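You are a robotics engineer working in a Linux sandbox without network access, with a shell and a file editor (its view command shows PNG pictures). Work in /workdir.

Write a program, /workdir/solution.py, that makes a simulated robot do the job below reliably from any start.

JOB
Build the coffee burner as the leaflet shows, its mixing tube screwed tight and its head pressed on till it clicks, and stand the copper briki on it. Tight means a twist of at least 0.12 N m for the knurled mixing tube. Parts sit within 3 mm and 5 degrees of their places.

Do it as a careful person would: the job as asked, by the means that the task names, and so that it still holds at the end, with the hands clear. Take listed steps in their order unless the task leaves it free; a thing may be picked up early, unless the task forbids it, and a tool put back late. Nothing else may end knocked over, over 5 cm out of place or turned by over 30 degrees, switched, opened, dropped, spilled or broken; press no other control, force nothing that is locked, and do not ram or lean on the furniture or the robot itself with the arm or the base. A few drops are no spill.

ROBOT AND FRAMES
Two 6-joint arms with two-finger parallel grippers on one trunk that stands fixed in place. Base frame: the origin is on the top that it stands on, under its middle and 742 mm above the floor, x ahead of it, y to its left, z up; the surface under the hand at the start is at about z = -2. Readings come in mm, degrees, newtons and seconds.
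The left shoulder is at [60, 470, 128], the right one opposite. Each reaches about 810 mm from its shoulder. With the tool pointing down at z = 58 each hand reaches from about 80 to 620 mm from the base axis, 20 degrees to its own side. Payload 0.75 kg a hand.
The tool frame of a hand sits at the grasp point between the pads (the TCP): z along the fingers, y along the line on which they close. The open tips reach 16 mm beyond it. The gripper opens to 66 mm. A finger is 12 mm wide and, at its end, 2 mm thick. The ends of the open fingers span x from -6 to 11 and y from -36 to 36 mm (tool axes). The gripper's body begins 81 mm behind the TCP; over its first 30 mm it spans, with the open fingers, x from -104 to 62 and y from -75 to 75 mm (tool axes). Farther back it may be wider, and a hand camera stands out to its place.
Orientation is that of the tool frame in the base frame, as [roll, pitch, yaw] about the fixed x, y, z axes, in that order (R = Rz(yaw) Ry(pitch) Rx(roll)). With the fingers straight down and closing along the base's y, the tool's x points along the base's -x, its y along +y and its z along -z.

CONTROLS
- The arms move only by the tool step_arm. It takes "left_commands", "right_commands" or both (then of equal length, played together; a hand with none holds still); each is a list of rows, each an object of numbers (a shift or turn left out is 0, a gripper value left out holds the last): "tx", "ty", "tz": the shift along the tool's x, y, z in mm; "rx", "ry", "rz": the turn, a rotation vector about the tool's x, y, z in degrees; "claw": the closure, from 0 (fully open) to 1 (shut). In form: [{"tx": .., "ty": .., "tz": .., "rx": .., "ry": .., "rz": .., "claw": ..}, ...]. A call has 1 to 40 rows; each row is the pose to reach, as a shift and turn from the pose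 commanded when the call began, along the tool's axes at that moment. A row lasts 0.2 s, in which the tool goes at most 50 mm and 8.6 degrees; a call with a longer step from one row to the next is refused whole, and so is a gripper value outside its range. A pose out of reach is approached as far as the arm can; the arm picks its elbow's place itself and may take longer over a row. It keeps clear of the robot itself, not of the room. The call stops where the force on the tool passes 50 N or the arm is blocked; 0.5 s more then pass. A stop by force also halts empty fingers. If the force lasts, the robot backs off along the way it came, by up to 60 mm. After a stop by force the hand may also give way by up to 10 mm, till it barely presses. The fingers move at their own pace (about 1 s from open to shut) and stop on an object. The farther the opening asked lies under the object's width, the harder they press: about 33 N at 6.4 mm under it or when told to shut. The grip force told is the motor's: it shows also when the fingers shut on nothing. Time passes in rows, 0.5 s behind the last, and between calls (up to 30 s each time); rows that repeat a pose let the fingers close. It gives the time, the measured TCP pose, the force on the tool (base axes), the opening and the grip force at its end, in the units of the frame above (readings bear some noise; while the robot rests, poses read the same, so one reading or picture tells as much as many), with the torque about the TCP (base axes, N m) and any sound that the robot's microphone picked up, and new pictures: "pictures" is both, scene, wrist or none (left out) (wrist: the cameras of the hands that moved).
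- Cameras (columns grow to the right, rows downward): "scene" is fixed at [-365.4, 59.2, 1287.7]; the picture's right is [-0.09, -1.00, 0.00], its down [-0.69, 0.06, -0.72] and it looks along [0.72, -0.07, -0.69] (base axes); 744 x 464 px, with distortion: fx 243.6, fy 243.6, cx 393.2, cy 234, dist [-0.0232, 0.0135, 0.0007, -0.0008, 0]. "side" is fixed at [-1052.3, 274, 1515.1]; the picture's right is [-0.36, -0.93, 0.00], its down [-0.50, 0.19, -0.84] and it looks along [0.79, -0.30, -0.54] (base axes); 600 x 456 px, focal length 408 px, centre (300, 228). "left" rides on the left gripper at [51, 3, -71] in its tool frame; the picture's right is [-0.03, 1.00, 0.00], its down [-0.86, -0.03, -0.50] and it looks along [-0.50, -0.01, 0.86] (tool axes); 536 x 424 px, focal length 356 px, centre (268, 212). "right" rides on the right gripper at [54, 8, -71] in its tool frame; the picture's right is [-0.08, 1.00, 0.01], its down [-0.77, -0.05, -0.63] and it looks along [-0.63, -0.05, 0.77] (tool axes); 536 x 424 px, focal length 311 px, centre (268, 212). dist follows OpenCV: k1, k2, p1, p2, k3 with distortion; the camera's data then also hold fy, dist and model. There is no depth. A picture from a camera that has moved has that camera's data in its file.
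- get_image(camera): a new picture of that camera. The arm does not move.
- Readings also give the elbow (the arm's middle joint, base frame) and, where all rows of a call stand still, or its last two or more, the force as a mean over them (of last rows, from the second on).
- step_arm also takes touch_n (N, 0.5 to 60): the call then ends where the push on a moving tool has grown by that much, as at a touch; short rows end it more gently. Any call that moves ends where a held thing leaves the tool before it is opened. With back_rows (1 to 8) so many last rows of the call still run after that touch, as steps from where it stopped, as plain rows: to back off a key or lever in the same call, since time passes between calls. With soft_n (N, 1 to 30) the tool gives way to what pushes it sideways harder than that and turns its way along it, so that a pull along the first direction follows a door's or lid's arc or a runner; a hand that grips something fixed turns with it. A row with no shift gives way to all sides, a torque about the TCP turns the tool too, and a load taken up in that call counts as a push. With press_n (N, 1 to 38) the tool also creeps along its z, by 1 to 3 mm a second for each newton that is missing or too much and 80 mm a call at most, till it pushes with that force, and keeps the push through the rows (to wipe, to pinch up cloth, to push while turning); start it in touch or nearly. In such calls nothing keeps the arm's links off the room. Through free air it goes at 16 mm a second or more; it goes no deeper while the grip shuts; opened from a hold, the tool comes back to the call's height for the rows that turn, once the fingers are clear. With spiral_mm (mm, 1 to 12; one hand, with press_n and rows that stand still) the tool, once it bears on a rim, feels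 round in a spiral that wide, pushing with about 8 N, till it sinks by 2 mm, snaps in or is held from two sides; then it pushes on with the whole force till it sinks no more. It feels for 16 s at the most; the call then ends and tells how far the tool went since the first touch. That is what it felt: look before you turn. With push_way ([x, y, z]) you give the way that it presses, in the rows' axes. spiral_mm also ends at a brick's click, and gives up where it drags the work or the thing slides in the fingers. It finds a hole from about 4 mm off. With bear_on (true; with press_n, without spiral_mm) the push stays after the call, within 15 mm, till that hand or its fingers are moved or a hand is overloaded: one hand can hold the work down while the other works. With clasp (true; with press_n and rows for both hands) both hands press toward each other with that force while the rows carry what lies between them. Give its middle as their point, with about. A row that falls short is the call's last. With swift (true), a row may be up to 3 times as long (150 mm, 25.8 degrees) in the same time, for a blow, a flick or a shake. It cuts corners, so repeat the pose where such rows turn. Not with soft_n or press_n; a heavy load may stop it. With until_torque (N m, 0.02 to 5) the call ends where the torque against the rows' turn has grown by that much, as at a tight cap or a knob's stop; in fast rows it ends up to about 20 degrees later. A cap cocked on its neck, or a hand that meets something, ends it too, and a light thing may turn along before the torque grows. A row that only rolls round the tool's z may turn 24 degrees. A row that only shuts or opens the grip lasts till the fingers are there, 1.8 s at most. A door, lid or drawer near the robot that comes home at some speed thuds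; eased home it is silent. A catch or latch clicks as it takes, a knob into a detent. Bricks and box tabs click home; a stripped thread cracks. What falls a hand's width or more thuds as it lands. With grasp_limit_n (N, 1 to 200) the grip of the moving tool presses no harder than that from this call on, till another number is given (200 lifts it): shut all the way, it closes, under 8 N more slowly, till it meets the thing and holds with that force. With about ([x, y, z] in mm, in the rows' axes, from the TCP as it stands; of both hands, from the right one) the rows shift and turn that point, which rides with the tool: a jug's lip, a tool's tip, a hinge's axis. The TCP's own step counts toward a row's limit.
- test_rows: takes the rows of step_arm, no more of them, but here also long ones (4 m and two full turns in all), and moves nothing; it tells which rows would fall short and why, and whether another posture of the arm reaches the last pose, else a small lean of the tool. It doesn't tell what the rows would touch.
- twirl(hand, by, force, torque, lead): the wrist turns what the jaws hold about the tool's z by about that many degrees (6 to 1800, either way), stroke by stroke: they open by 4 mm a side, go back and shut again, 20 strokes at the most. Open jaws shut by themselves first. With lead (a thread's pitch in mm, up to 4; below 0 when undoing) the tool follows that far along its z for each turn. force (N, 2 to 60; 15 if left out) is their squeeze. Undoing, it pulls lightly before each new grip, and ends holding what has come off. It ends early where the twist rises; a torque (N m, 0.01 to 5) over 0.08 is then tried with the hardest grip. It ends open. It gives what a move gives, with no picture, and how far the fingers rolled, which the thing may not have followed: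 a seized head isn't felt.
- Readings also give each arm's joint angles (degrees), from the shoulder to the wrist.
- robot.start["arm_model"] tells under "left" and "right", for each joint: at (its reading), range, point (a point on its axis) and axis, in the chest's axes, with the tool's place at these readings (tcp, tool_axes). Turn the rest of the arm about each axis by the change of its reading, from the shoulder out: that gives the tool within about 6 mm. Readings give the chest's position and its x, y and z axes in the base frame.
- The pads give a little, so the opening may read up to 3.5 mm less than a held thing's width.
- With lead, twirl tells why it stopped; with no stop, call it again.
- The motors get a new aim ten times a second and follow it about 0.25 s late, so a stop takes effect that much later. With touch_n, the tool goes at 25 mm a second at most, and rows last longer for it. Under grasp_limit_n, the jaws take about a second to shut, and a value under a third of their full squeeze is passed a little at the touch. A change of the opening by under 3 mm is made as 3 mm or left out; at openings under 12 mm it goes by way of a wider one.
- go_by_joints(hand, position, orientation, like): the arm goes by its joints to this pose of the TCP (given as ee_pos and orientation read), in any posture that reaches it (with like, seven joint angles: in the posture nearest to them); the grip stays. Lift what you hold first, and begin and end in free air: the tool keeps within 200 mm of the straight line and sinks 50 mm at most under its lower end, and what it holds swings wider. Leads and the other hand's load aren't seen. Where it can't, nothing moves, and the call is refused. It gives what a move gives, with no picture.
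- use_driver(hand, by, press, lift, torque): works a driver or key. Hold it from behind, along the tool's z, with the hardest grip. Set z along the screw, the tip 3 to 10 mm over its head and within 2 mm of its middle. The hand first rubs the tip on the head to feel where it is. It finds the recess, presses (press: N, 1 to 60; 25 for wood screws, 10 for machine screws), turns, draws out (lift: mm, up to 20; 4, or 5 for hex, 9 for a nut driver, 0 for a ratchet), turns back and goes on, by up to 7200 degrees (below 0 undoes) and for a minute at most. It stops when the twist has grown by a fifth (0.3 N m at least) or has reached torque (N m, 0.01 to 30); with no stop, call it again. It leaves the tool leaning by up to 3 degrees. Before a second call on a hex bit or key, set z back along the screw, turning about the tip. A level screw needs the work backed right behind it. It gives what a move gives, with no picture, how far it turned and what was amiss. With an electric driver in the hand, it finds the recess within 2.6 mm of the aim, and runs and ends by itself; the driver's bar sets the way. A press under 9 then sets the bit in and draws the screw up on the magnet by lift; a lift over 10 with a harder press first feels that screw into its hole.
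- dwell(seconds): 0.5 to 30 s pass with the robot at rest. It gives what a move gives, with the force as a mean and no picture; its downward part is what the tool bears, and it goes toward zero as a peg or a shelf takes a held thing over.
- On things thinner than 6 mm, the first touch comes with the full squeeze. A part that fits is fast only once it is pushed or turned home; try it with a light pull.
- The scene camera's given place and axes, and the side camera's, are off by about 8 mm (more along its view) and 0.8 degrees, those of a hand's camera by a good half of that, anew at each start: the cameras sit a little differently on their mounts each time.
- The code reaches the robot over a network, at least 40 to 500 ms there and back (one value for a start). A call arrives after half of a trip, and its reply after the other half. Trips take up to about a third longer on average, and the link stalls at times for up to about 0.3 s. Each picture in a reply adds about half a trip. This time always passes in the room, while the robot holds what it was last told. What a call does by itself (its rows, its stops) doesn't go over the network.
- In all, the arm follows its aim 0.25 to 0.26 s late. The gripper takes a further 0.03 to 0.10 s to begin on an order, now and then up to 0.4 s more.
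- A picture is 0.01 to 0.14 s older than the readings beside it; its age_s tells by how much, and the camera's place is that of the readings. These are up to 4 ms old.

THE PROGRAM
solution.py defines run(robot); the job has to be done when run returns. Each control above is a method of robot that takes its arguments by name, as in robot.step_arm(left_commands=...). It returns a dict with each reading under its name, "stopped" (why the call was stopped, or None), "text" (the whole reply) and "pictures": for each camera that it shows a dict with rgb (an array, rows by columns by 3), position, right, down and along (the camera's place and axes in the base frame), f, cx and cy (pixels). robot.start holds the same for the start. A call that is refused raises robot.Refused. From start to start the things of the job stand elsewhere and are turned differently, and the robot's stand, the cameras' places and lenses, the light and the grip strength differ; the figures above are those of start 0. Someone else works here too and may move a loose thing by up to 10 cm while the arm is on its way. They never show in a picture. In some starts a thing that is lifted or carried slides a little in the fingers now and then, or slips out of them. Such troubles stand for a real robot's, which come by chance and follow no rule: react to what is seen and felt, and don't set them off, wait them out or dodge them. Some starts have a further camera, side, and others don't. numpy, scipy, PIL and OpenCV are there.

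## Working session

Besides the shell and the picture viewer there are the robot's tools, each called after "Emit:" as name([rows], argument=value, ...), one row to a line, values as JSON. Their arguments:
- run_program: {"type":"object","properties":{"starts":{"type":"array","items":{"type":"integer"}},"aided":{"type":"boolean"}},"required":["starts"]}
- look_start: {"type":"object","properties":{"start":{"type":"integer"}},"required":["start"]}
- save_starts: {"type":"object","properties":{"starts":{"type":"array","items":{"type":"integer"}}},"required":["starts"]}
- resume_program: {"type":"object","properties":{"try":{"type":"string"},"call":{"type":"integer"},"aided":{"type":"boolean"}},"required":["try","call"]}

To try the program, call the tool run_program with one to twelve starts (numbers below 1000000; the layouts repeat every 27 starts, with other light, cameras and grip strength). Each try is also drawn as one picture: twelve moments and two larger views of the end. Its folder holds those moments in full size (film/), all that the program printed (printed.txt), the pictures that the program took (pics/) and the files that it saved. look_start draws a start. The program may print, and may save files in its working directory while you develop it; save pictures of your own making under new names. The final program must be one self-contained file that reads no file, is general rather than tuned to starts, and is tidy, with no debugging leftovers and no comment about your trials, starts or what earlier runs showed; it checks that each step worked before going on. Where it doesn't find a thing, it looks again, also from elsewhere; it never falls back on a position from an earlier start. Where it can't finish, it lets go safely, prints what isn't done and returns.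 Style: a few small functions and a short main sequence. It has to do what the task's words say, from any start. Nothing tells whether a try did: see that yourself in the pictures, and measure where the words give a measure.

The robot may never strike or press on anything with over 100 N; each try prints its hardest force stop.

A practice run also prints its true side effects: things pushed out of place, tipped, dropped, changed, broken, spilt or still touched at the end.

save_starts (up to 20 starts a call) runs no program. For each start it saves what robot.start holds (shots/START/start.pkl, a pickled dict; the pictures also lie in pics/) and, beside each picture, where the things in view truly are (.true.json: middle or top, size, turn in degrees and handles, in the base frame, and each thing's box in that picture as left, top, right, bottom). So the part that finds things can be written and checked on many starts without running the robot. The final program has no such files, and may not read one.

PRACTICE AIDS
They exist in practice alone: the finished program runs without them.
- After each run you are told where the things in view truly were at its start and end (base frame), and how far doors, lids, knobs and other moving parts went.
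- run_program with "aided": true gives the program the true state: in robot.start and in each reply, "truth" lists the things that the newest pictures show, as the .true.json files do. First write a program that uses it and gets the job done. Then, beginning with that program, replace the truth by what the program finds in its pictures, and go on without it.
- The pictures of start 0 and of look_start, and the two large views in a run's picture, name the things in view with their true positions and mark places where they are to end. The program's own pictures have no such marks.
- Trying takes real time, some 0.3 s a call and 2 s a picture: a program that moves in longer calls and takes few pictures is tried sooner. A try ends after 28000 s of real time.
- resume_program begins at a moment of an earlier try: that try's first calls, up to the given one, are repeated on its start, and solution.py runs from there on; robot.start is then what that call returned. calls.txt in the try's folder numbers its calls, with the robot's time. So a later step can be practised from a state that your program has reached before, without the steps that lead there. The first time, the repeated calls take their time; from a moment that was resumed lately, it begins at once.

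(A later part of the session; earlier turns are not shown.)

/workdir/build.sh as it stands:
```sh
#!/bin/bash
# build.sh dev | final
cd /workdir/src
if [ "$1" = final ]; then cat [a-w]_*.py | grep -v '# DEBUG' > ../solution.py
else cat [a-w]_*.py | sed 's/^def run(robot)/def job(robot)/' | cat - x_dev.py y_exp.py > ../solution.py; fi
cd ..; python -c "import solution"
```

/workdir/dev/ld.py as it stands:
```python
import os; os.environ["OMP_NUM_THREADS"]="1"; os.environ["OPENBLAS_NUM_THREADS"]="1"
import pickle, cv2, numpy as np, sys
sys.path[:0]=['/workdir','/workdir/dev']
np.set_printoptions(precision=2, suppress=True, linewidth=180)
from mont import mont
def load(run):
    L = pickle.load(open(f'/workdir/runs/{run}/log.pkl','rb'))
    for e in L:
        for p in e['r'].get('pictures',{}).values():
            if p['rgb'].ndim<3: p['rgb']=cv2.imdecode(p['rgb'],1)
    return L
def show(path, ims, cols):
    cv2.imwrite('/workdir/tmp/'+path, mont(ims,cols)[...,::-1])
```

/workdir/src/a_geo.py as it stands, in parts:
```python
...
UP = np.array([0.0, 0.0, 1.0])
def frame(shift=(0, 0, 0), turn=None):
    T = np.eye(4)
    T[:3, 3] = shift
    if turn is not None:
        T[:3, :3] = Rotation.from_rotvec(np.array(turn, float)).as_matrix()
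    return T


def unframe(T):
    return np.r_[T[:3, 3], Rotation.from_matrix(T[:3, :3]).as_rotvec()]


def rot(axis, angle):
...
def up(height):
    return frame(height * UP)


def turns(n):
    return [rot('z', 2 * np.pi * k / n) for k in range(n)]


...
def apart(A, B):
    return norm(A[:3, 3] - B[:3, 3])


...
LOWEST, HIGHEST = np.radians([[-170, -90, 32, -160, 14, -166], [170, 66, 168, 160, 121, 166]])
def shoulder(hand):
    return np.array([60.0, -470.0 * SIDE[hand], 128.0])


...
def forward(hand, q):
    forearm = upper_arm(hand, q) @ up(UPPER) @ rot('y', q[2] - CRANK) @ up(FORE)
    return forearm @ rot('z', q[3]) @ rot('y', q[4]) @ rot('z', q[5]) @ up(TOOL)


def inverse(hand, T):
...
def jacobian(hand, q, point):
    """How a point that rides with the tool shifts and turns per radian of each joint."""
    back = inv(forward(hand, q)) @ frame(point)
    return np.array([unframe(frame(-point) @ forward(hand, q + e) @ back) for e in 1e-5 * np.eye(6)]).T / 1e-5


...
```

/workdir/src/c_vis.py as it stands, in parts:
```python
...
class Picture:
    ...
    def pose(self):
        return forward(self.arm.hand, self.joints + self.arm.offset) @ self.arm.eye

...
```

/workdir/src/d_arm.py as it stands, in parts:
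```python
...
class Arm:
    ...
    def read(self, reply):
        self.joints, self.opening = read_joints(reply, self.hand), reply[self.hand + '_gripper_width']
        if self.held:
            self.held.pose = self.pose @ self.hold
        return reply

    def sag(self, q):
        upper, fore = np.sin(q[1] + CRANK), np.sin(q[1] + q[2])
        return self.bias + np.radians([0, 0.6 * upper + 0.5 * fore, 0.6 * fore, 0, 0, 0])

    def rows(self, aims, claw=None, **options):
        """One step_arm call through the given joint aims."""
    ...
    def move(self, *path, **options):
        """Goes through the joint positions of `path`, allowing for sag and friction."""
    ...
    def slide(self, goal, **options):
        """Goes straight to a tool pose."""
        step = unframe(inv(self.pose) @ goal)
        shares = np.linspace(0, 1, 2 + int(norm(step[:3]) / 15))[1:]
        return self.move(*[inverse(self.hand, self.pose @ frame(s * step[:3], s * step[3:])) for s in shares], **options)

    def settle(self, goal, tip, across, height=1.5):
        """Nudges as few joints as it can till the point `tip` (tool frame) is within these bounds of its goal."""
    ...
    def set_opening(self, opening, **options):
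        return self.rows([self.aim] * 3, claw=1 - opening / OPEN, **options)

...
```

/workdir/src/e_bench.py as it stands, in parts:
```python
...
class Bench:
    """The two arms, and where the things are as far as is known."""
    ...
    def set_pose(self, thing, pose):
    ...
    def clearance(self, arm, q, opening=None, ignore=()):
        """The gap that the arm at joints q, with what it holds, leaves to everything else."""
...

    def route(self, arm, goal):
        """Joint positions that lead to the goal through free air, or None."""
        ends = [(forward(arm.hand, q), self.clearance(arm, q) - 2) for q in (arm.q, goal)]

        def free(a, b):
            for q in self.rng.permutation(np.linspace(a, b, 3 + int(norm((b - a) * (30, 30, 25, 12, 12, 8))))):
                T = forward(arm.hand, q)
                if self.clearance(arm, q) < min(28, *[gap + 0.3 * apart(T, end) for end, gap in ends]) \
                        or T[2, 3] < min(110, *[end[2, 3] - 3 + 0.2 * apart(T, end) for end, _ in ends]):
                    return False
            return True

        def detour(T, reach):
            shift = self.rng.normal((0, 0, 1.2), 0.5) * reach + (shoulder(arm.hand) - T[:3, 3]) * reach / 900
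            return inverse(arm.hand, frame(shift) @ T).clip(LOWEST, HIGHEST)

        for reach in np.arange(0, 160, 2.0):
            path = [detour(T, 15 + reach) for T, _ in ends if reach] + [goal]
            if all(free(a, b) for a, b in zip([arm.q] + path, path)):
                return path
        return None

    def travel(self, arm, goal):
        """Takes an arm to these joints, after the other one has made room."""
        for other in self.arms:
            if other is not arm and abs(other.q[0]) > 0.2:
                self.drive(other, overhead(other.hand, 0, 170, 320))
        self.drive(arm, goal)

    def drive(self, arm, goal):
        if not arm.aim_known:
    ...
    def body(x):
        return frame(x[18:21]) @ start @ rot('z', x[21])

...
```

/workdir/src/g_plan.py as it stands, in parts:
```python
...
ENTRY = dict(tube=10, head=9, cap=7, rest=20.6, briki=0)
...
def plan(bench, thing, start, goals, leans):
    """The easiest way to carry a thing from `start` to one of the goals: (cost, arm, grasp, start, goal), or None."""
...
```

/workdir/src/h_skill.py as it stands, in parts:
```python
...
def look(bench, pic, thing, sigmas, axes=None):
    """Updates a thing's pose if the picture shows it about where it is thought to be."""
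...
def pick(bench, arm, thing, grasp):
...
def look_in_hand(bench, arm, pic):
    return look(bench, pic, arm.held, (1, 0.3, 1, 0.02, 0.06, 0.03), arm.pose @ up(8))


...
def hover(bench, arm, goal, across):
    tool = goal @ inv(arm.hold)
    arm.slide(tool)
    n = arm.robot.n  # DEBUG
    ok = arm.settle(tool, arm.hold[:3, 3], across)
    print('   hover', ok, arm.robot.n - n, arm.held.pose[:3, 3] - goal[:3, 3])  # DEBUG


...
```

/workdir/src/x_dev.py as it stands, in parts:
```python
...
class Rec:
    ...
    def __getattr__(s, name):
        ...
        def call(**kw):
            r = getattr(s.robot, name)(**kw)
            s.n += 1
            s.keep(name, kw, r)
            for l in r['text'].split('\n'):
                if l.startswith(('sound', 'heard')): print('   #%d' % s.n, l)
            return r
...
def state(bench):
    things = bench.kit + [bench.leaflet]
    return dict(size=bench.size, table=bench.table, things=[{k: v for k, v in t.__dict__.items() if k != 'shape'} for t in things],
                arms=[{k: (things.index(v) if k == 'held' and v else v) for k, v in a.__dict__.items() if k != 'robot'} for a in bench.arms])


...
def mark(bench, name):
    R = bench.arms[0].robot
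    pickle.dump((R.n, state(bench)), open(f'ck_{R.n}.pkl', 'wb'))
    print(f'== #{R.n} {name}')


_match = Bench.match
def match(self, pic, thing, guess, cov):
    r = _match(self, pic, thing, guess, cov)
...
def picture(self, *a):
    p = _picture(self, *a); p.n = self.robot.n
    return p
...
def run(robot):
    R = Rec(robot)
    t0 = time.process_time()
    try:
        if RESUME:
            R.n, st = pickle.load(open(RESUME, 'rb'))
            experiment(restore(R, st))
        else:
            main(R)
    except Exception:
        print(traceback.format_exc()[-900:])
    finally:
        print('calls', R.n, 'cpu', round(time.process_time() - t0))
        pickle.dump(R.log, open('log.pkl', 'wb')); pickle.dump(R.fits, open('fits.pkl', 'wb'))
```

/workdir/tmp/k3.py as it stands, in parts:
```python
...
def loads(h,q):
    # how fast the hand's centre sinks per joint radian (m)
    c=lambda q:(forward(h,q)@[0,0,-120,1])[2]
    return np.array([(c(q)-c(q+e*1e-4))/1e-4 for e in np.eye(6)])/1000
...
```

Emit:
resume_program(try="009_start3", call=146)

```text
start 3: the program ran to its end; ended at 449 s after 126 calls; force stops 0; side effects: none; picture: runs/012_start3/film.png
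truly, at the start (base frame, mm): burner body middle [181.0, -9.0, 50.0], turned 176.0 degrees; flame cap middle [122.0, 243.0, -2.0], turned -31.0 degrees; pot rest middle [99.0, -127.0, 32.0], turned -107.0 degrees; pot rest middle [135.0, -137.0, 32.0], turned -107.0 degrees; pot rest middle [170.0, -148.0, 32.0], turned -107.0 degrees; pot rest middle [206.0, -158.0, 32.0], turned -107.0 degrees; copper briki middle [137.0, -310.0, 37.0], turned 6.0 degrees; knurled mixing tube middle [222.0, 143.0, 3.0], turned -74.0 degrees; burner head middle [255.0, 348.0, 0.0], turned 148.0 degrees; leaflet middle [462.0, -177.0, 120.0], turned -101.0 degrees; pot rest rack middle [148.0, -157.0, 3.0], turned -107.0 degrees; ouzo glass middle [354.0, -575.0, 47.0], turned -68.0 degrees
truly, at the end (base frame, mm): burner body middle [173.0, -6.0, 50.0], turned 163.0 degrees; flame cap middle [122.0, 243.0, -2.0], turned -31.0 degrees; pot rest middle [99.0, -127.0, 32.0], turned -107.0 degrees; pot rest middle [135.0, -137.0, 32.0], turned -107.0 degrees; pot rest middle [170.0, -148.0, 32.0], turned -107.0 degrees; pot rest middle [206.0, -158.0, 32.0], turned -107.0 degrees; copper briki middle [137.0, -310.0, 37.0], turned 6.0 degrees; knurled mixing tube middle [173.0, -6.0, 108.0], turned 149.0 degrees; burner head middle [255.0, 348.0, 0.0], turned 148.0 degrees; pot rest rack middle [148.0, -157.0, 3.0], turned -107.0 degrees; leaflet middle [462.0, -177.0, 120.0], turned -101.0 degrees; ouzo glass middle [354.0, -575.0, 47.0], turned -68.0 degrees
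.75 -5.77] 22.1 [ 0.21 -1.04 -0.75  0.09  0.27 -0.16] [0.1, 5.0, 16.5] 0.07 20.8 
#247 turn [-1.43  4.55 -5.68] 41.6 [ 0.28 -1.12 -0.63  0.08  0.06 -0.67] [1.4, 1.5, 16.6] 0.06 20.8 
#248 turn [-0.91  4.08 -5.82] 62.0 [ 0.3  -0.93 -0.92  0.08  0.28 -0.27] [1.2, -1.2, 16.4] 0.02 21.1 
#249 turn [-0.36  3.63 -5.96] 81.8 [ 0.35 -0.91 -0.91  0.06  0.18 -0.46] [-0.3, 3.5, 16.9] 0.05 21.1 
#250 turn [-0.49  2.81 -6.22] 101.8 [ 0.3  -0.86 -0.95  0.08  0.08 -0.47] [1.3, -1.6, 17.2] 0.07 21.1 
#251 turn [-0.48  1.97 -6.17] 121.7 [ 0.29 -0.83 -1.01  0.08 -0.   -0.57] [1.0, -0.7, 16.0] 0.09 21.1 
#252 turn [-0.9   1.38 -6.4 ] 142.1 [ 0.27 -0.8  -0.99 -0.01 -0.1  -0.16] [1.1, -3.9, 16.2] 0.04 21.1 
#253 unload [-0.9   1.63 -6.47] 142.3 [ 0.28  1.36  0.49  0.01 -0.04  0.04] [0.4, -0.7, -0.3] 0.08 21.1 
#254 open [-0.35  2.05 -6.4 ] 142.3 [0.24 1.36 0.48 0.28 0.05 0.04] [1.0, -3.5, -0.3] 0.03 34.1 
#255 back [-3.62  1.65 -6.27] -137.3 [ 0.08  1.34  0.49 -0.01  0.17  0.44] [-0.1, 1.6, -0.8] -0.03 34.1 
#257 press [-3.36  0.12 -6.34] -137.7 [ 0.06 -0.85 -0.93 -0.01 -0.31  0.03] [0.7, -1.5, 14.1] 0.0 21.1 
#258 turn [-4.41  0.91 -6.28] -117.9 [ 0.07 -0.92 -0.82 -0.2  -0.22 -0.16] [1.0, -2.7, 16.7] 0.08 21.1 
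#259 turn [-5.03  1.74 -6.39] -97.7 [ 0.03 -0.92 -0.82 -0.19 -0.03  0.02] [-0.1, -2.2, 16.9] 0.09 21.1 
#260 turn [-5.42  2.44 -6.43] -78.1 [-0.03 -0.92 -0.81 -0.11  0.09 -0.37] [-0.5, 0.2, 16.5] 0.05 21.1 
#261 turn [-5.04  3.77 -6.91] -58.3 [ 0.   -0.85 -0.84 -0.01  0.37 -0.57] [-0.3, -0.1, 18.1] 0.11 21.1 
#262 turn [-4.82  4.59 -7.04] -38.1 [-0.01 -0.84 -0.83  0.09  0.49 -0.37] [-0.4, 4.1, 15.9] 0.13 21.1 
#263 turn [-3.93  5.37 -6.96] -18.0 [ 0.05 -0.81 -0.9   0.19  0.68 -0.26] [-0.3, 6.1, 16.7] 0.05 21.1 
#264 turn [-3.15  5.74 -7.18] 1.9 [ 0.16 -0.9  -0.71  0.1   0.48 -0.36] [-0.7, 6.3, 15.8] 0.05 21.1 
#265 turn [-3.39  4.08 -7.14] 21.4 [ 0.16 -0.91 -0.7  -0.13  0.08 -0.87] [-0.1, 0.2, 16.5] 0.25 21.1 
#266 turn [-4.11  4.38 -7.18] 26.6 [ 0.11 -0.82 -0.84 -0.21  0.36 -0.66] [-0.4, 1.5, 15.3] 0.21 21.1 
#267 turn [-4.35  3.35 -7.24] 31.5 [ 0.1  -0.83 -0.81 -0.32  0.1  -0.78] [-0.7, 1.9, 15.3] 0.27 21.1 
#268 unload [-4.34  3.5  -7.07] 31.9 [ 0.1   1.37  0.59 -0.28  0.24 -0.36] [0.0, -2.8, 0.7] 0.12 21.1 
#269 open [-2.4   3.18 -7.07] 32.2 [ 0.22  1.37  0.58 -0.1   0.04 -0.06] [1.0, -2.3, 0.9] 0.04 34.1 
   #272 look body 0.81 [-8.45  3.12 -0.12] [ -0.11   0.02 -13.69]
   #272 look tube 0.64 [-0.07 -0.21 -0.19] [ 0.04  0.04 -0.01]
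== #272 screwed
calls 272 cpu 2
```

```bash
cd /workdir; cat runs/012_start3/printed.txt | cut -c1-150 | head -n -24
```

```text
1 [-0.61  0.41 -0.82 -0.32  0.13  1.33  0.09  0.57  0.02  0.02  0.3  -0.1 ] 
  [0.89 0.53 1.5  1.04 0.2  1.47 0.32 0.15 0.2  0.15 0.21 0.36]
3 [-0.61  0.45 -0.77 -0.92  0.46 -0.01 -0.05  0.64  0.19  0.07  0.04 -0.05] 
  [1.33 0.95 2.28 1.04 0.97 1.13 0.19 0.1  0.1  0.11 0.14 0.13]
6 [-0.11  0.29  0.2  -0.14  0.23  0.82 -0.03  0.71  0.1   0.1   0.1  -0.13] 
  [1.07 0.99 1.33 1.11 0.63 1.44 0.11 0.13 0.14 0.09 0.17 0.09]
#206 down [-0.15  0.02  3.6 ] 2.1 [ 0.29  0.6  -0.19  0.21  0.24 -0.16] [0.5, -1.7, 7.5] 0.02 22.1 
#207 press [-0.27 -0.07  3.41] 2.3 [ 0.28 -1.64 -1.55  0.19  0.03  0.04] [1.8, -3.1, 26.0] 0.01 22.1 
#208 turn [-0.29 -0.03  3.07] 21.9 [ 0.29 -1.65 -1.46  0.09 -0.07 -0.36] [1.5, -2.6, 20.3] 0.06 22.1 
#209 turn [-0.24 -0.08  3.03] 41.7 [ 0.32 -1.65 -1.46 -0.01 -0.06 -0.57] [0.9, 0.2, 19.9] 0.1 22.1 
#210 turn [-0.12 -0.28  2.7 ] 61.7 [ 0.3  -1.74 -1.24  0.01 -0.34 -0.56] [1.6, -1.8, 20.0] 0.06 22.1 
#211 turn [ 0.19 -0.07  2.63] 82.0 [ 0.26 -1.73 -1.24  0.17 -0.25 -0.26] [-0.4, 0.4, 20.1] 0.05 22.1 
#212 turn [ 0.27 -0.13  2.39] 102.0 [ 0.27 -1.71 -1.22  0.16 -0.24 -0.27] [0.4, -1.0, 21.5] 0.09 22.1 
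#213 turn [ 0.26 -0.38  1.98] 122.1 [ 0.26 -1.66 -1.24  0.17 -0.23 -0.16] [1.4, -2.6, 23.0] 0.05 22.1 
#214 turn [ 0.25 -0.45  1.79] 142.0 [ 0.27 -1.64 -1.23  0.18 -0.22 -0.27] [1.7, -0.5, 20.5] 0.11 22.1 
#215 unload [ 0.24 -0.05  1.85] 142.0 [ 0.28  0.64  0.07  0.19  0.15 -0.27] [-0.7, 6.9, 1.6] 0.08 22.1 
#216 open [-0.31 -0.97  0.52] 142.1 [ 0.19  0.67  0.31  0.18 -0.34 -0.18] [-0.1, -1.8, 2.7] 0.05 34.1 
#217 back [-2.54 -0.39 -1.68] -137.2 [ 0.1   0.68  0.7   0.1  -0.55  0.53] [0.9, -1.3, 0.6] -0.08 34.1 
#219 press [-3.34 -0.13 -1.72] -137.5 [ 0.1  -1.52 -0.73 -0.11 -0.54  0.24] [0.3, 1.1, 18.7] -0.02 21.8 
#220 turn [-3.66  0.21 -2.11] -118.1 [ 0.09 -1.35 -0.94 -0.11 -0.23 -0.37] [1.7, -4.0, 21.5] 0.07 21.8 
#221 turn [-3.87  0.56 -2.25] -98.2 [ 0.09 -1.34 -0.92 -0.12 -0.21 -0.47] [0.2, -2.4, 18.8] 0.03 21.8 
#222 turn [-3.99  1.28 -2.44] -78.1 [ 0.1  -1.36 -0.87 -0.11 -0.15 -0.37] [0.5, 1.2, 17.6] 0.08 21.8 
#223 turn [-4.01  1.66 -2.41] -57.9 [ 0.1  -1.32 -0.94 -0.11 -0.04 -0.16] [0.3, 1.6, 19.8] 0.05 21.8 
#224 turn [-3.85  2.17 -2.64] -38.0 [ 0.11 -1.23 -1.05 -0.1   0.16 -0.27] [0.3, 4.3, 17.9] 0.07 21.8 
#225 turn [-3.56  2.72 -2.88] -18.0 [ 0.1  -1.25 -0.97 -0.    0.14 -0.27] [1.2, -1.1, 21.2] 0.01 21.6 
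#226 turn [-3.23  2.86 -2.97] 1.8 [ 0.11 -1.25 -0.96  0.    0.13 -0.47] [1.4, 0.5, 18.6] 0.07 21.6 
#227 turn [-2.53  3.07 -3.12] 21.8 [ 0.18 -1.23 -0.95 -0.03  0.14 -0.48] [2.2, -3.1, 20.5] 0.05 21.6 
#228 turn [-1.98  2.86 -3.71] 41.8 [ 0.26 -1.16 -0.95 -0.13  0.06 -0.46] [-0.3, 2.5, 17.5] 0.1 21.6 
#229 turn [-1.34  2.53 -3.71] 61.9 [ 0.26 -1.23 -0.84 -0.03 -0.15 -0.36] [0.4, 0.5, 17.0] 0.06 21.6 
#230 turn [-0.97  2.27 -3.73] 81.7 [ 0.28 -1.11 -1.04 -0.03  0.04 -0.58] [-1.3, 0.2, 17.6] 0.07 21.6 
#231 turn [-0.91  1.39 -4.  ] 102.1 [ 0.21 -1.13 -0.94  0.08 -0.24 -0.17] [1.9, -3.7, 18.3] 0.04 21.6 
#232 turn [-0.89  0.81 -3.94] 121.7 [ 0.17 -1.14 -0.94  0.16 -0.33 -0.56] [1.5, -4.5, 18.3] 0.06 21.6 
#233 turn [-1.05  0.47 -4.33] 141.6 [ 0.15 -1.07 -0.96  0.16 -0.34 -0.67] [0.3, -2.1, 15.8] 0.06 21.6 
#234 unload [-1.35  1.94 -4.  ] 142.1 [ 0.16  1.07  0.48  0.19  0.14 -0.17] [0.2, 5.1, 0.7] 0.01 21.3 
#235 open [-1.65  1.99 -4.07] 142.3 [0.17 1.08 0.49 0.1  0.16 0.03] [-0.8, 3.3, -0.6] 0.04 34.3 
#236 back [-2.46  0.05 -4.06] -137.6 [ 0.16  1.09  0.49 -0.   -0.26  0.15] [1.6, -3.6, 1.3] -0.02 34.3 
#238 press [-3.26  0.82 -4.21] -137.6 [ 0.09 -1.11 -0.91  0.01 -0.11  0.13] [1.3, -0.1, 16.5] -0.02 21.1 
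#239 turn [-3.9   1.24 -4.3 ] -118.1 [ 0.18 -1.1  -0.91 -0.29 -0.01 -0.36] [0.4, 0.9, 17.7] 0.04 21.1 
#240 turn [-4.22  2.08 -4.6 ] -98.2 [ 0.17 -1.11 -0.83 -0.28  0.07 -0.45] [-0.4, -2.1, 19.8] 0.05 21.1 
#241 turn [-4.33  2.68 -4.63] -78.3 [ 0.1  -1.12 -0.83 -0.1   0.16 -0.57] [0.7, 2.5, 18.9] 0.06 21.1 
#242 turn [-4.38  3.47 -4.81] -58.0 [ 0.07 -1.11 -0.81 -0.01  0.28 -0.25] [-0.3, 2.0, 18.4] 0.04 21.1 
#243 turn [-4.13  4.12 -5.04] -37.8 [ 0.1  -1.13 -0.73 -0.01  0.27 -0.06] [0.9, 1.1, 16.7] 0.05 21.1 
#244 turn [-3.42  4.66 -5.25] -18.0 [ 0.18 -1.04 -0.85 -0.02  0.46 -0.26] [-0.1, 3.1, 16.7] 0.02 20.8 
#245 turn [-2.74  4.71 -5.44] 2.0 [ 0.18 -1.03 -0.82  0.08  0.38 -0.26] [0.7, 0.0, 17.8] 0.06 20.8 
#246 turn [-2.29  4.75 -5.77] 22.1 [ 0.21 -1.04 -0.75  0.09  0.27 -0.16] [0.1, 5.0, 16.5] 0.07 20.8 
#247 turn [-1.43  4.55 -5.68] 41.6 [ 0.28 -1.12 -0.63  0.08  0.06 -0.67] [1.4, 1.5, 16.6] 0.06 20.8 
#248 turn [-0.91  4.08 -5.82] 62.0 [ 0.3  -0.93 -0.92  0.08  0.28 -0.27] [1.2, -1.2, 16.4] 0.02 21.1 
```

```bash
cd /workdir/src && cat > y_exp.py <<'E'
RESUME = '/workdir/runs/012_start3/ck_272.pkl'
K = np.array([4, 4, 3.8, 1.8, 1.8, 0.8]) * 1000 * 57.3
def put(bench, arm, seat):
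    R = arm.robot; thing = arm.held; entry = ENTRY[thing.kind] * bench.size
    def rep(tag, r):
        g = bench.body.pose @ seat
        print('#%d' % R.n, tag, unframe(inv(g) @ thing.pose) * np.repeat([1, 57.3], 3), np.degrees(arm.joints - arm.aim), r[arm.hand + '_force'], arm.opening)
    bench.travel(arm, inverse(arm.hand, up(entry + 28) @ bench.body.pose @ seat @ inv(arm.hold)))
    pic = arm.picture(); look_in_hand(bench, arm, pic); look(bench, pic, bench.body, (3, 3, 1, .004, .004, .03))
    for attempt in range(4):
        hover(bench, arm, up(entry + 4) @ bench.body.pose @ seat, 2)
        pic = arm.picture(); look_in_hand(bench, arm, pic); look(bench, pic, bench.body, (1, 1, .5, .003, .003, .01))
        arm.settle(up(entry + 3) @ bench.body.pose @ seat @ inv(arm.hold), arm.hold[:3, 3], 0.5, 2)
        rep('over', R.log[-1]['r'] if 'left_force' in R.log[-1]['r'] else R.log[-2]['r'])
        height = lambda: thing.pose[2, 3] - (bench.body.pose @ seat)[2, 3]
        lever = norm((arm.pose[:3, 3] - shoulder(arm.hand))[:2])
        rep('drop', arm.move(arm.q + (0, (height() - entry + 6) / lever, 0, 0, 0, 0)))
        for radius in (1.5, 2.5, 3.5):
            if height() < max(entry - 3, 2): break
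            J = jacobian(arm.hand, arm.q, thing.pose[:3, 3])[:2] * (0, 0, 0, 1, 1, 0)
            a0 = arm.aim + np.linalg.pinv(J) @ ((bench.body.pose @ seat)[:2, 3] - thing.pose[:2, 3])
            rep('wiggle', arm.rows([a0 + np.linalg.pinv(J) @ (radius * np.array([np.cos(a), np.sin(a)])) for a in np.arange(9) * 1.4] + [a0] * 2))
        if height() < max(entry - 3, 2): break
        arm.bias[:] = 0; arm.slide(up(15) @ arm.pose)
    if height() > 1.5: rep('down', arm.slide(up(-height() - 2) @ arm.pose))
    arm.picture()
    arm.held = None; thing.seat = seat; bench.set_pose(bench.body, bench.body.pose)
    arm.rows([arm.joints - arm.sag(arm.q) + arm.bias] * 2); arm.bias[:] = 0
    arm.set_opening(arm.opening + 8)
    arm.slide(up(40) @ arm.pose); arm.set_opening(66)
    pic = arm.picture(); look(bench, pic, bench.body, (3, 3, 1, .004, .004, .03)); look(bench, pic, thing, (1, 1, 3, .02, .02, .02))

def experiment(bench):
    s = bench.size
    for thing, seat in ((bench.head, up(122.5 * s)), (bench.cap, up(129.5 * s)), *[(bench.rests[k], turns(4)[k] @ frame((50 * s, 0, 91.4 * s))) for k in range(4)], (bench.briki, up(160 * s))):
        p = plan(bench, thing, thing.pose, [bench.body.pose @ seat], (-36, -24, -12, 0, 12, 24, 36))
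        if not p: print('no plan', thing.kind); continue
        cost, arm, grasp, thing.pose, goal = p
        print(thing.kind, round(cost, 2), arm.hand, np.degrees(np.arccos(-grasp[2, 2])).round())
        seat = inv(bench.body.pose) @ goal
        pick(bench, arm, thing, grasp)
        put(bench, arm, seat)
        if thing is bench.head:
            arm.set_opening(22 * s)
            G = bench.body.pose @ seat @ up(9.1 * s + 15.5) @ rot('y', np.pi) @ frame((-4, 0, 0))
            arm.slide(up(14) @ G); arm.settle(up(14) @ G, 15 * UP, 0.7, 3); arm.slide(up(0) @ G)
            load = -jacobian(arm.hand, arm.q, arm.pose[:3, 3])[2] / K; a0 = arm.aim
            for F in range(0, 41, 4):
                r = arm.rows([a0 + F * load] * 2)
                print(F, arm.pose[:3, 3] - G[:3, 3], r[arm.hand + '_force'], [l for l in r['text'].split('\n') if not l.startswith(('left', 'right', 'time', 'chest', 'head'))])
            arm.rows([a0 + F * load for F in (20, 0, 0)]); arm.bias[:] = 0
            arm.slide(up(40) @ arm.pose); arm.set_opening(66)
            pic = arm.picture(); look(bench, pic, bench.body, (3, 3, 1, .004, .004, .03)); look(bench, pic, thing, (1, 1, 3, .02, .02, .02))
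        mark(bench, thing.kind)
E
cd ..; ./build.sh
```

```text
(no output)
```

Emit:
resume_program(try="012_start3", call=272)

```text
start 3: the program ran to its end; ended at 511 s after 50 calls; force stops 1, the hardest at 50 N; side effects: gazaki head is still touched; picture: runs/013_start3/film.png
truly, at the start (base frame, mm): burner body middle [181.0, -9.0, 50.0], turned 176.0 degrees; flame cap middle [122.0, 243.0, -2.0], turned -31.0 degrees; pot rest middle [99.0, -127.0, 32.0], turned -107.0 degrees; pot rest middle [135.0, -137.0, 32.0], turned -107.0 degrees; pot rest middle [170.0, -148.0, 32.0], turned -107.0 degrees; pot rest middle [206.0, -158.0, 32.0], turned -107.0 degrees; copper briki middle [137.0, -310.0, 37.0], turned 6.0 degrees; knurled mixing tube middle [222.0, 143.0, 3.0], turned -74.0 degrees; burner head middle [255.0, 348.0, 0.0], turned 148.0 degrees; leaflet middle [462.0, -177.0, 120.0], turned -101.0 degrees; pot rest rack middle [148.0, -157.0, 3.0], turned -107.0 degrees; ouzo glass middle [354.0, -575.0, 47.0], turned -68.0 degrees
truly, at the end (base frame, mm): burner body middle [172.0, -5.0, 50.0], turned 163.0 degrees; flame cap middle [122.0, 243.0, -2.0], turned -31.0 degrees; pot rest middle [99.0, -127.0, 32.0], turned -107.0 degrees; pot rest middle [135.0, -137.0, 32.0], turned -107.0 degrees; pot rest middle [170.0, -148.0, 32.0], turned -107.0 degrees; pot rest middle [206.0, -158.0, 32.0], turned -107.0 degrees; copper briki middle [137.0, -310.0, 37.0], turned 6.0 degrees; knurled mixing tube middle [172.0, -5.0, 108.0], turned 149.0 degrees; burner head middle [172.0, -5.0, 128.0], turned 101.0 degrees; pot rest rack middle [148.0, -157.0, 3.0], turned -107.0 degrees; ouzo glass middle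 [354.0, -575.0, 47.0], turned -68.0 degrees; leaflet middle [462.0, -177.0, 120.0], turned -101.0 degrees
head 0.71 left 0.0
   #274 look head 0.79 [-2.79  3.55 -0.11] [0.02 0.13 0.81]
   grasp error [ 0.43  0.12  0.56  0.32  0.11 -0.22]
   #281 grip 42.4 44.1 30.0
   #284 look head 0.69 [ 0.06 -0.49  0.56] [-0.4  -0.11  0.14]
   #284 look body 0.87 [ 0.02 -0.1  -0.22] [ 0.04 -0.02  0.04]
   hover True 1 [ 0.86  0.55 -0.31]
   #287 look head 0.77 [ 0.   -0.   -0.03] [-0.08  0.03 -0.14]
   #287 look body 0.78 [-0.27  0.18  0.12] [ 0.   -0.01 -0.08]
#296 over [ 0.1   0.05 12.97 -0.2   0.2  -0.07] [-0.13  0.97  0.64  0.15  0.02 -0.18] [-0.4, 0.5, -1.2] 42.4
#297 drop [ 0.1   0.16  7.29 -0.21  1.   -0.06] [-0.1   0.08  0.45  0.19  0.12 -0.17] [-1.6, 9.0, 2.7] 42.4
#298 wiggle [ 1.87  0.28  6.83 -0.41  0.86  0.05] [ 0.    0.38  0.04  0.04  0.08 -0.17] [-1.0, 4.5, 2.2] 42.4
#299 wiggle [ 0.36  0.22  6.39 -0.62  1.38  0.03] [ 0.09  0.5  -0.05 -0.09  0.09 -0.06] [-0.3, -0.3, 3.5] 42.4
#300 wiggle [ 0.5  -1.    5.55 -0.81  1.39 -0.01] [ 0.03  0.56  0.02 -0.22 -0.11 -0.06] [0.1, -1.2, 3.9] 42.4
   #301 heard: snap
#301 down [ 0.52 -0.96  1.76 -0.82  1.32 -0.48] [-0.1   0.01 -0.31  0.31  0.6  -0.01] [0.2, -0.7, 12.1] 42.4
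   #307 look body 0.86 [-0.77  0.81 -0.21] [0.02 0.01 0.09]
   #307 look head 0.74 [ 0.1  -0.45  1.57] [ 0.96  0.8  -0.19]
0 [ 0.06 -0.44  3.25] [1.7, -3.5, 7.5] []
4 [ 0.05 -0.41  2.98] [2.0, -4.6, 11.7] []
8 [-0.06 -0.08  2.53] [-0.5, 2.3, 10.1] []
12 [-0.16 -0.22  2.7 ] [0.0, 2.2, 15.0] []
16 [-0.13 -0.23  2.71] [1.4, -1.8, 20.1] []
20 [-0.13 -0.23  2.71] [0.7, -1.2, 22.3] []
24 [-0.23 -0.06  2.73] [-1.2, 5.6, 24.0] []
28 [-0.47 -0.36  2.86] [0.7, -4.4, 34.8] []
32 [-0.52 -0.16  2.67] [1.1, -1.6, 39.5] []
36 [-0.58 -0.17  2.67] [0.9, 0.6, 40.6] []
Traceback (most recent call last):
  File "solution.py", line 863, in run
    experiment(restore(R, st))
    ~~~~~~~~~~^^^^^^^^^^^^^^^^
  File "solution.py", line 921, in experiment
    r = arm.rows([a0 + F * load] * 2)
  File "solution.py", line 399, in rows
    raise Trouble(f"the {self.hand} arm stopped short ({reply['stopped'] or 'out of reach'})")
<run_path>.Trouble: the left arm stopped short (stopped in row 2 (left hand): the force on the tool passed its limit at 50 N (the readings are from after the stop); the commanded pose is now the measured one)

calls 322 cpu 2
```

```bash
cd /workdir; head -c -2800 runs/013_start3/printed.txt | cut -c1-170; python dev/sh.py 013
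```

```text
(no output)
```

View /workdir/tmp/a.png

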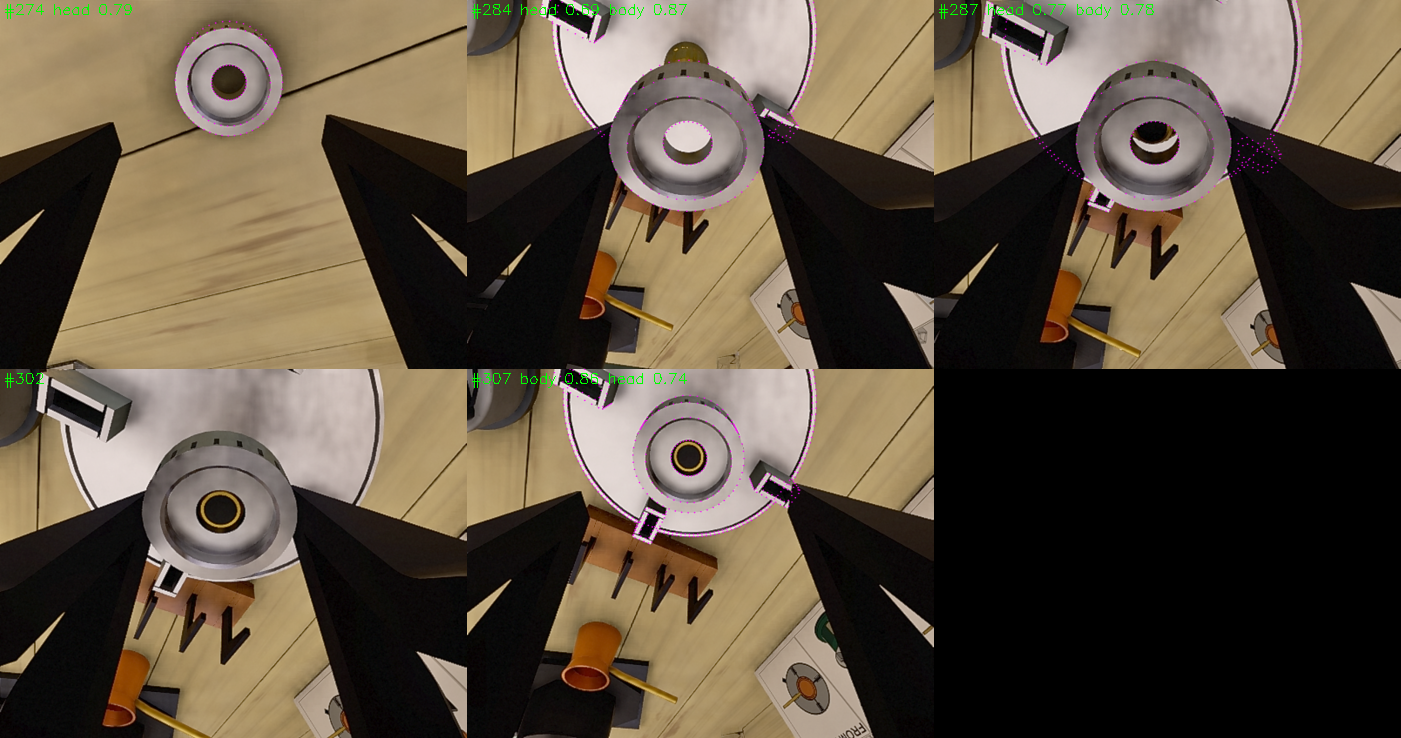

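```bash
cd /workdir/src && python - <<'E'
s=open('y_exp.py').read()
a=s.index("        if thing is bench.head:"); b=s.index("        mark(bench, thing.kind)")
open('y_exp.py','w').write(s[:a]+s[b:])
s=open('x_dev.py').read()
s=s.replace("""            r = getattr(s.robot, name)(**kw)
""","""            if BENCH: STATES[s.n] = pickle.dumps(state(BENCH[0]))
            r = getattr(s.robot, name)(**kw)
""")
s=s.replace("""    pickle.dump((R.n, state(bench)), open(f'ck_{R.n}.pkl', 'wb'))
""","")
s=s.replace("""_match = Bench.match
""","""BENCH, STATES = [], {}
_init = Bench.__init__
def init(self, robot):
    _init(self, robot); BENCH[:] = [self]
Bench.__init__ = init
_match = Bench.match
""")
s=s.replace("""            R.n, st = pickle.load(open(RESUME, 'rb'))
""","""            R.n, st = pickle.load(open(RESUME, 'rb')) if isinstance(RESUME, str) else (RESUME[1], pickle.loads(pickle.load(open(f'/workdir/runs/{RESUME[0]}/states.pkl', 'rb'))[RESUME[1]]))
""")
s=s.replace("""        pickle.dump(R.log,""","""        STATES[R.n] = pickle.dumps(state(BENCH[0])); pickle.dump(STATES, open('states.pkl', 'wb'))
        pickle.dump(R.log,""")
open('x_dev.py','w').write(s)
E
cd ..; ./build.sh
```

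```text
(no output)
```

Emit:
resume_program(try="012_start3", call=272)

```text
start 3: the program ran to its end; ended at 544 s after 68 calls; force stops 0; side effects: gazaki rest0 is still touched; picture: runs/014_start3/film.png
truly, at the start (base frame, mm): burner body middle [181.0, -9.0, 50.0], turned 176.0 degrees; flame cap middle [122.0, 243.0, -2.0], turned -31.0 degrees; pot rest middle [99.0, -127.0, 32.0], turned -107.0 degrees; pot rest middle [135.0, -137.0, 32.0], turned -107.0 degrees; pot rest middle [170.0, -148.0, 32.0], turned -107.0 degrees; pot rest middle [206.0, -158.0, 32.0], turned -107.0 degrees; copper briki middle [137.0, -310.0, 37.0], turned 6.0 degrees; knurled mixing tube middle [222.0, 143.0, 3.0], turned -74.0 degrees; burner head middle [255.0, 348.0, 0.0], turned 148.0 degrees; leaflet middle [462.0, -177.0, 120.0], turned -101.0 degrees; pot rest rack middle [148.0, -157.0, 3.0], turned -107.0 degrees; ouzo glass middle [354.0, -575.0, 47.0], turned -68.0 degrees
truly, at the end (base frame, mm): burner body middle [172.0, -8.0, 50.0], turned 163.0 degrees; flame cap middle [172.0, -9.0, 137.0], turned -32.0 degrees; pot rest middle [100.0, -127.0, 77.0], turned -107.0 degrees; pot rest middle [134.0, -139.0, 32.0], turned -105.0 degrees; pot rest middle [170.0, -149.0, 32.0], turned -105.0 degrees; pot rest middle [206.0, -159.0, 32.0], turned -105.0 degrees; copper briki middle [137.0, -310.0, 37.0], turned 6.0 degrees; knurled mixing tube middle [172.0, -8.0, 108.0], turned 149.0 degrees; burner head middle [172.0, -8.0, 129.0], turned 102.0 degrees; pot rest rack middle [148.0, -159.0, 3.0], turned -105.0 degrees; leaflet middle [462.0, -177.0, 120.0], turned -101.0 degrees
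1.1, -1.9, 0.9] 42.6
#289 drop [ 0.37  0.17  6.69  0.1   0.94 -0.11] [0.15 0.41 0.04 0.06 0.64 0.1 ] [-2.6, 9.7, 2.4] 42.6
#290 wiggle [ 1.53  0.08  6.53  0.1   0.65 -0.12] [0.14 0.42 0.04 0.11 0.25 0.1 ] [1.0, -0.3, 7.3] 42.6
#291 wiggle [ 0.79 -0.92  5.92 -0.08  0.85 -0.06] [ 0.1   0.44  0.14 -0.05 -0.06  0.02] [1.0, -4.8, 9.7] 42.6
   #292 heard: snap
#292 down [ 2.24 -0.84  2.49  0.02  0.41 -0.1 ] [ 0.12  0.33 -0.64  0.28  0.86 -0.2 ] [0.3, -0.1, 10.4] 42.6
   #298 look body 0.85 [-0.23 -1.57 -0.47] [0.02 0.   0.11]
   #298 look head 0.74 [ 0.14 -0.51  2.  ] [ 0.21  0.14 -0.07]
== #298 head
cap 1.42 left 0.0
   #300 look cap 0.94 [-1.47  2.65  0.16] [-0.03  0.01 -0.13]
   grasp error [ 0.03  0.86  0.98 -0.24  0.4  -0.28]
   #305 grip 44.2 45.4 29.9
   #308 look cap 0.95 [-0.11  0.07 -0.22] [-0.74  0.19 -0.02]
   #308 look body 0.86 [-0.08 -0.16  0.13] [ 0.01  0.02 -0.09]
   hover True 1 [1.24 0.59 1.3 ]
   #311 look cap 0.86 [-0.   -0.06 -0.08] [-0.18 -0.06 -0.03]
   #311 look body 0.8 [-0.06  0.05  0.11] [ 0.01 -0.01  0.01]
#317 over [ 0.48  0.19 10.72 -0.23  0.28 -0.11] [0.18 2.05 0.51 0.24 0.07 0.43] [2.4, -6.2, -1.2] 44.2
#318 drop [ 0.68  0.64  7.79 -0.1   0.53 -0.03] [ 0.2   0.2   0.58  0.15 -0.05 -0.04] [0.1, 0.9, 0.9] 44.2
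#319 wiggle [ 0.06 -0.3   3.87 -0.34  1.17 -0.13] [ 0.19  0.68  0.56  0.09 -0.04  0.06] [-1.6, 8.0, -0.8] 44.2
#320 down [ 0.76 -0.32  3.06 -0.34  0.88 -0.34] [ 0.19  0.1  -0.66  0.14  0.77 -0.06] [0.1, 0.1, 11.0] 44.2
   #326 look body 0.85 [-0.04 -0.46 -0.27] [-0.04  0.03  0.01]
   #326 look cap 0.86 [-0.05 -0.6   2.84] [ 0.08  0.15 -0.02]
== #326 cap
rest 1.54 right 0.0
   #331 look rest 0.92 [ 3.8   0.53 -2.45] [0.02 0.16 0.41]
   grasp error [ 0.02 -0.51 -0.4   0.12  0.01  0.26]
   #339 grip 42.6 44.7 29.7
Traceback (most recent call last):
  File "solution.py", line 868, in run
    experiment(restore(R, st))
    ~~~~~~~~~~^^^^^^^^^^^^^^^^
  File "solution.py", line 920, in experiment
    put(bench, arm, seat)
    ~~~^^^^^^^^^^^^^^^^^^
  File "solution.py", line 886, in put
    bench.travel(arm, inverse(arm.hand, up(entry + 28) @ bench.body.pose @ seat @ inv(arm.hold)))
    ~~~~~~~~~~~~^^^^^^^^^^^^^^^^^^^^^^^^^^^^^^^^^^^^^^^^^^^^^^^^^^^^^^^^^^^^^^^^^^^^^^^^^^^^^^^^^
  File "solution.py", line 551, in travel
    self.drive(arm, goal)
    ~~~~~~~~~~^^^^^^^^^^^
  File "solution.py", line 558, in drive
    raise Trouble(f'the {arm.hand} arm has no free way')
<run_path>.Trouble: the right arm has no free way

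calls 340 cpu 3
```

```bash
cd /workdir; head -c -2800 runs/014_start3/printed.txt | cut -c1-170; python dev/sh.py 014 308:460
```

```text
head 0.71 left 0.0
   #274 look head 0.78 [-2.77  3.62 -0.15] [0.03 0.12 0.49]
   grasp error [-0.51  0.1  -0.63  0.07 -0.26  0.06]
   #283 grip 42.6 44.1 29.7
   #286 look head 0.72 [-0.29  0.76  0.56] [-0.27  0.02  0.16]
   #286 l
```

View /workdir/tmp/a.png

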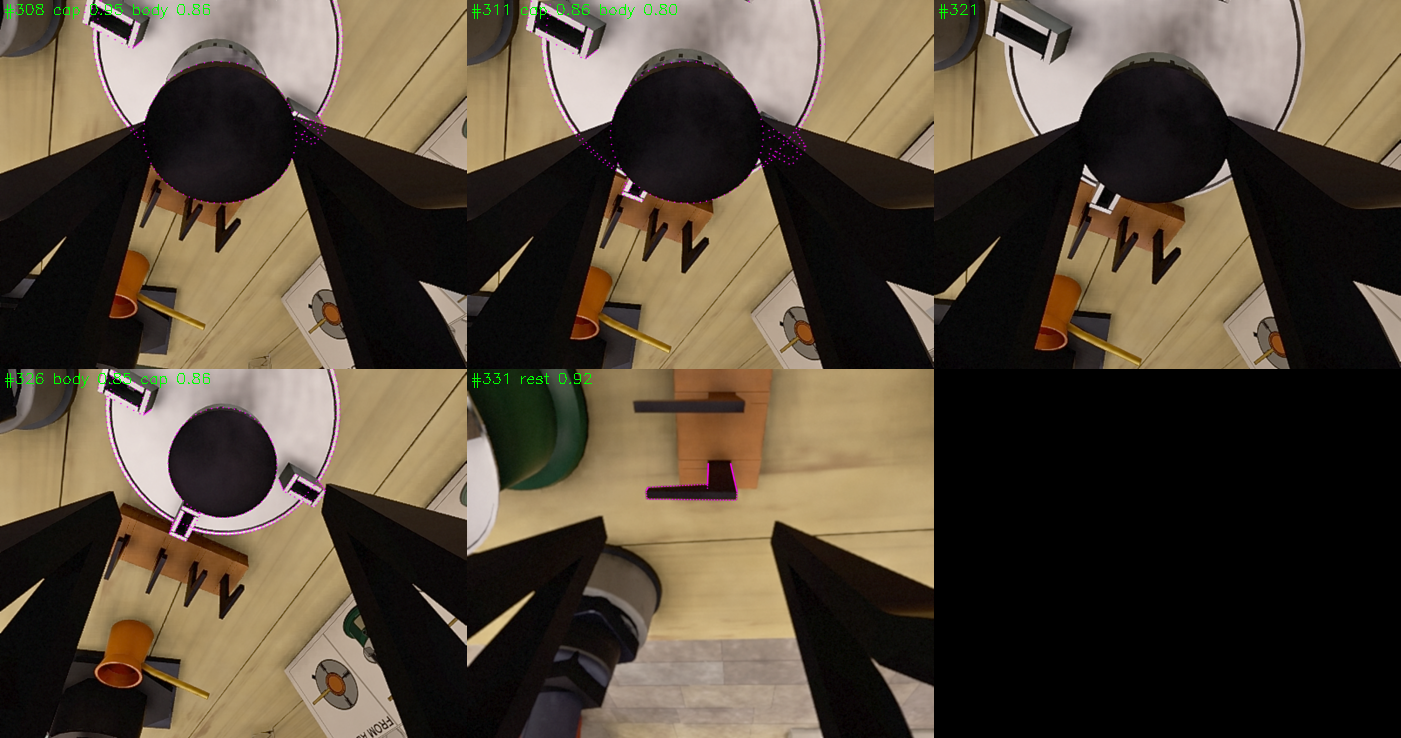

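```bash
cd /workdir/src && python - <<'E'
s=open('e_bench.py').read()
a=s.index("    def route(self"); b=s.index("    def travel(self")
s=s[:a]+'''    def route(self, arm, goal):
        """Joint positions that lead to the goal through free air, grown from both ends; or None."""
        ends = [(forward(arm.hand, q), self.clearance(arm, q) - 2) for q in (arm.q, goal)]

        def free(a, b, margin):
            for q in self.rng.permutation(np.linspace(a, b, 3 + int(norm((b - a) * (35, 35, 30, 15, 15, 10))))):
                T = forward(arm.hand, q)
                if T[2, 3] < min(110, *[end[2, 3] - 3 + 0.2 * apart(T, end) for end, _ in ends]) \\
                        or self.clearance(arm, q) < min(margin, *[gap + 0.2 * apart(T, end) for end, gap in ends]):
                    return False
            return True

        if free(arm.q, goal, 25):
            return [goal]
        trees = [[arm.q]], [[goal]]
        for n, margin in enumerate(np.linspace(25, 8, 240)):
            tree, other = trees[n % 2], trees[1 - n % 2]
            branch = tree[self.rng.integers(len(tree))]
            T = forward(arm.hand, branch[-1])
            shift = self.rng.normal((0, 0, 55), 25) + (shoulder(arm.hand) - T[:3, 3]) * self.rng.uniform(0, 0.15)
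            q = inverse(arm.hand, frame(shift) @ T).clip(LOWEST, HIGHEST)
            if free(branch[-1], q, margin):
                tree.append(branch + [q])
                for rest in other[:1] + other[1:][-3:]:
                    if free(q, rest[-1], margin):
                        path = tree[-1] + rest[::-1]
                        return path[-2::-1] if n % 2 else path[1:]
        return None

'''+s[b:]
open('e_bench.py','w').write(s)
s=open('y_exp.py').read()
s=s.replace("RESUME = '/workdir/runs/012_start3/ck_272.pkl'","RESUME = ('014_start3', 326)").replace("(bench.head, up(122.5 * s)), (bench.cap, up(129.5 * s)), ","")
open('y_exp.py','w').write(s)
E
cd ..; ./build.sh
```

```text
(no output)
```

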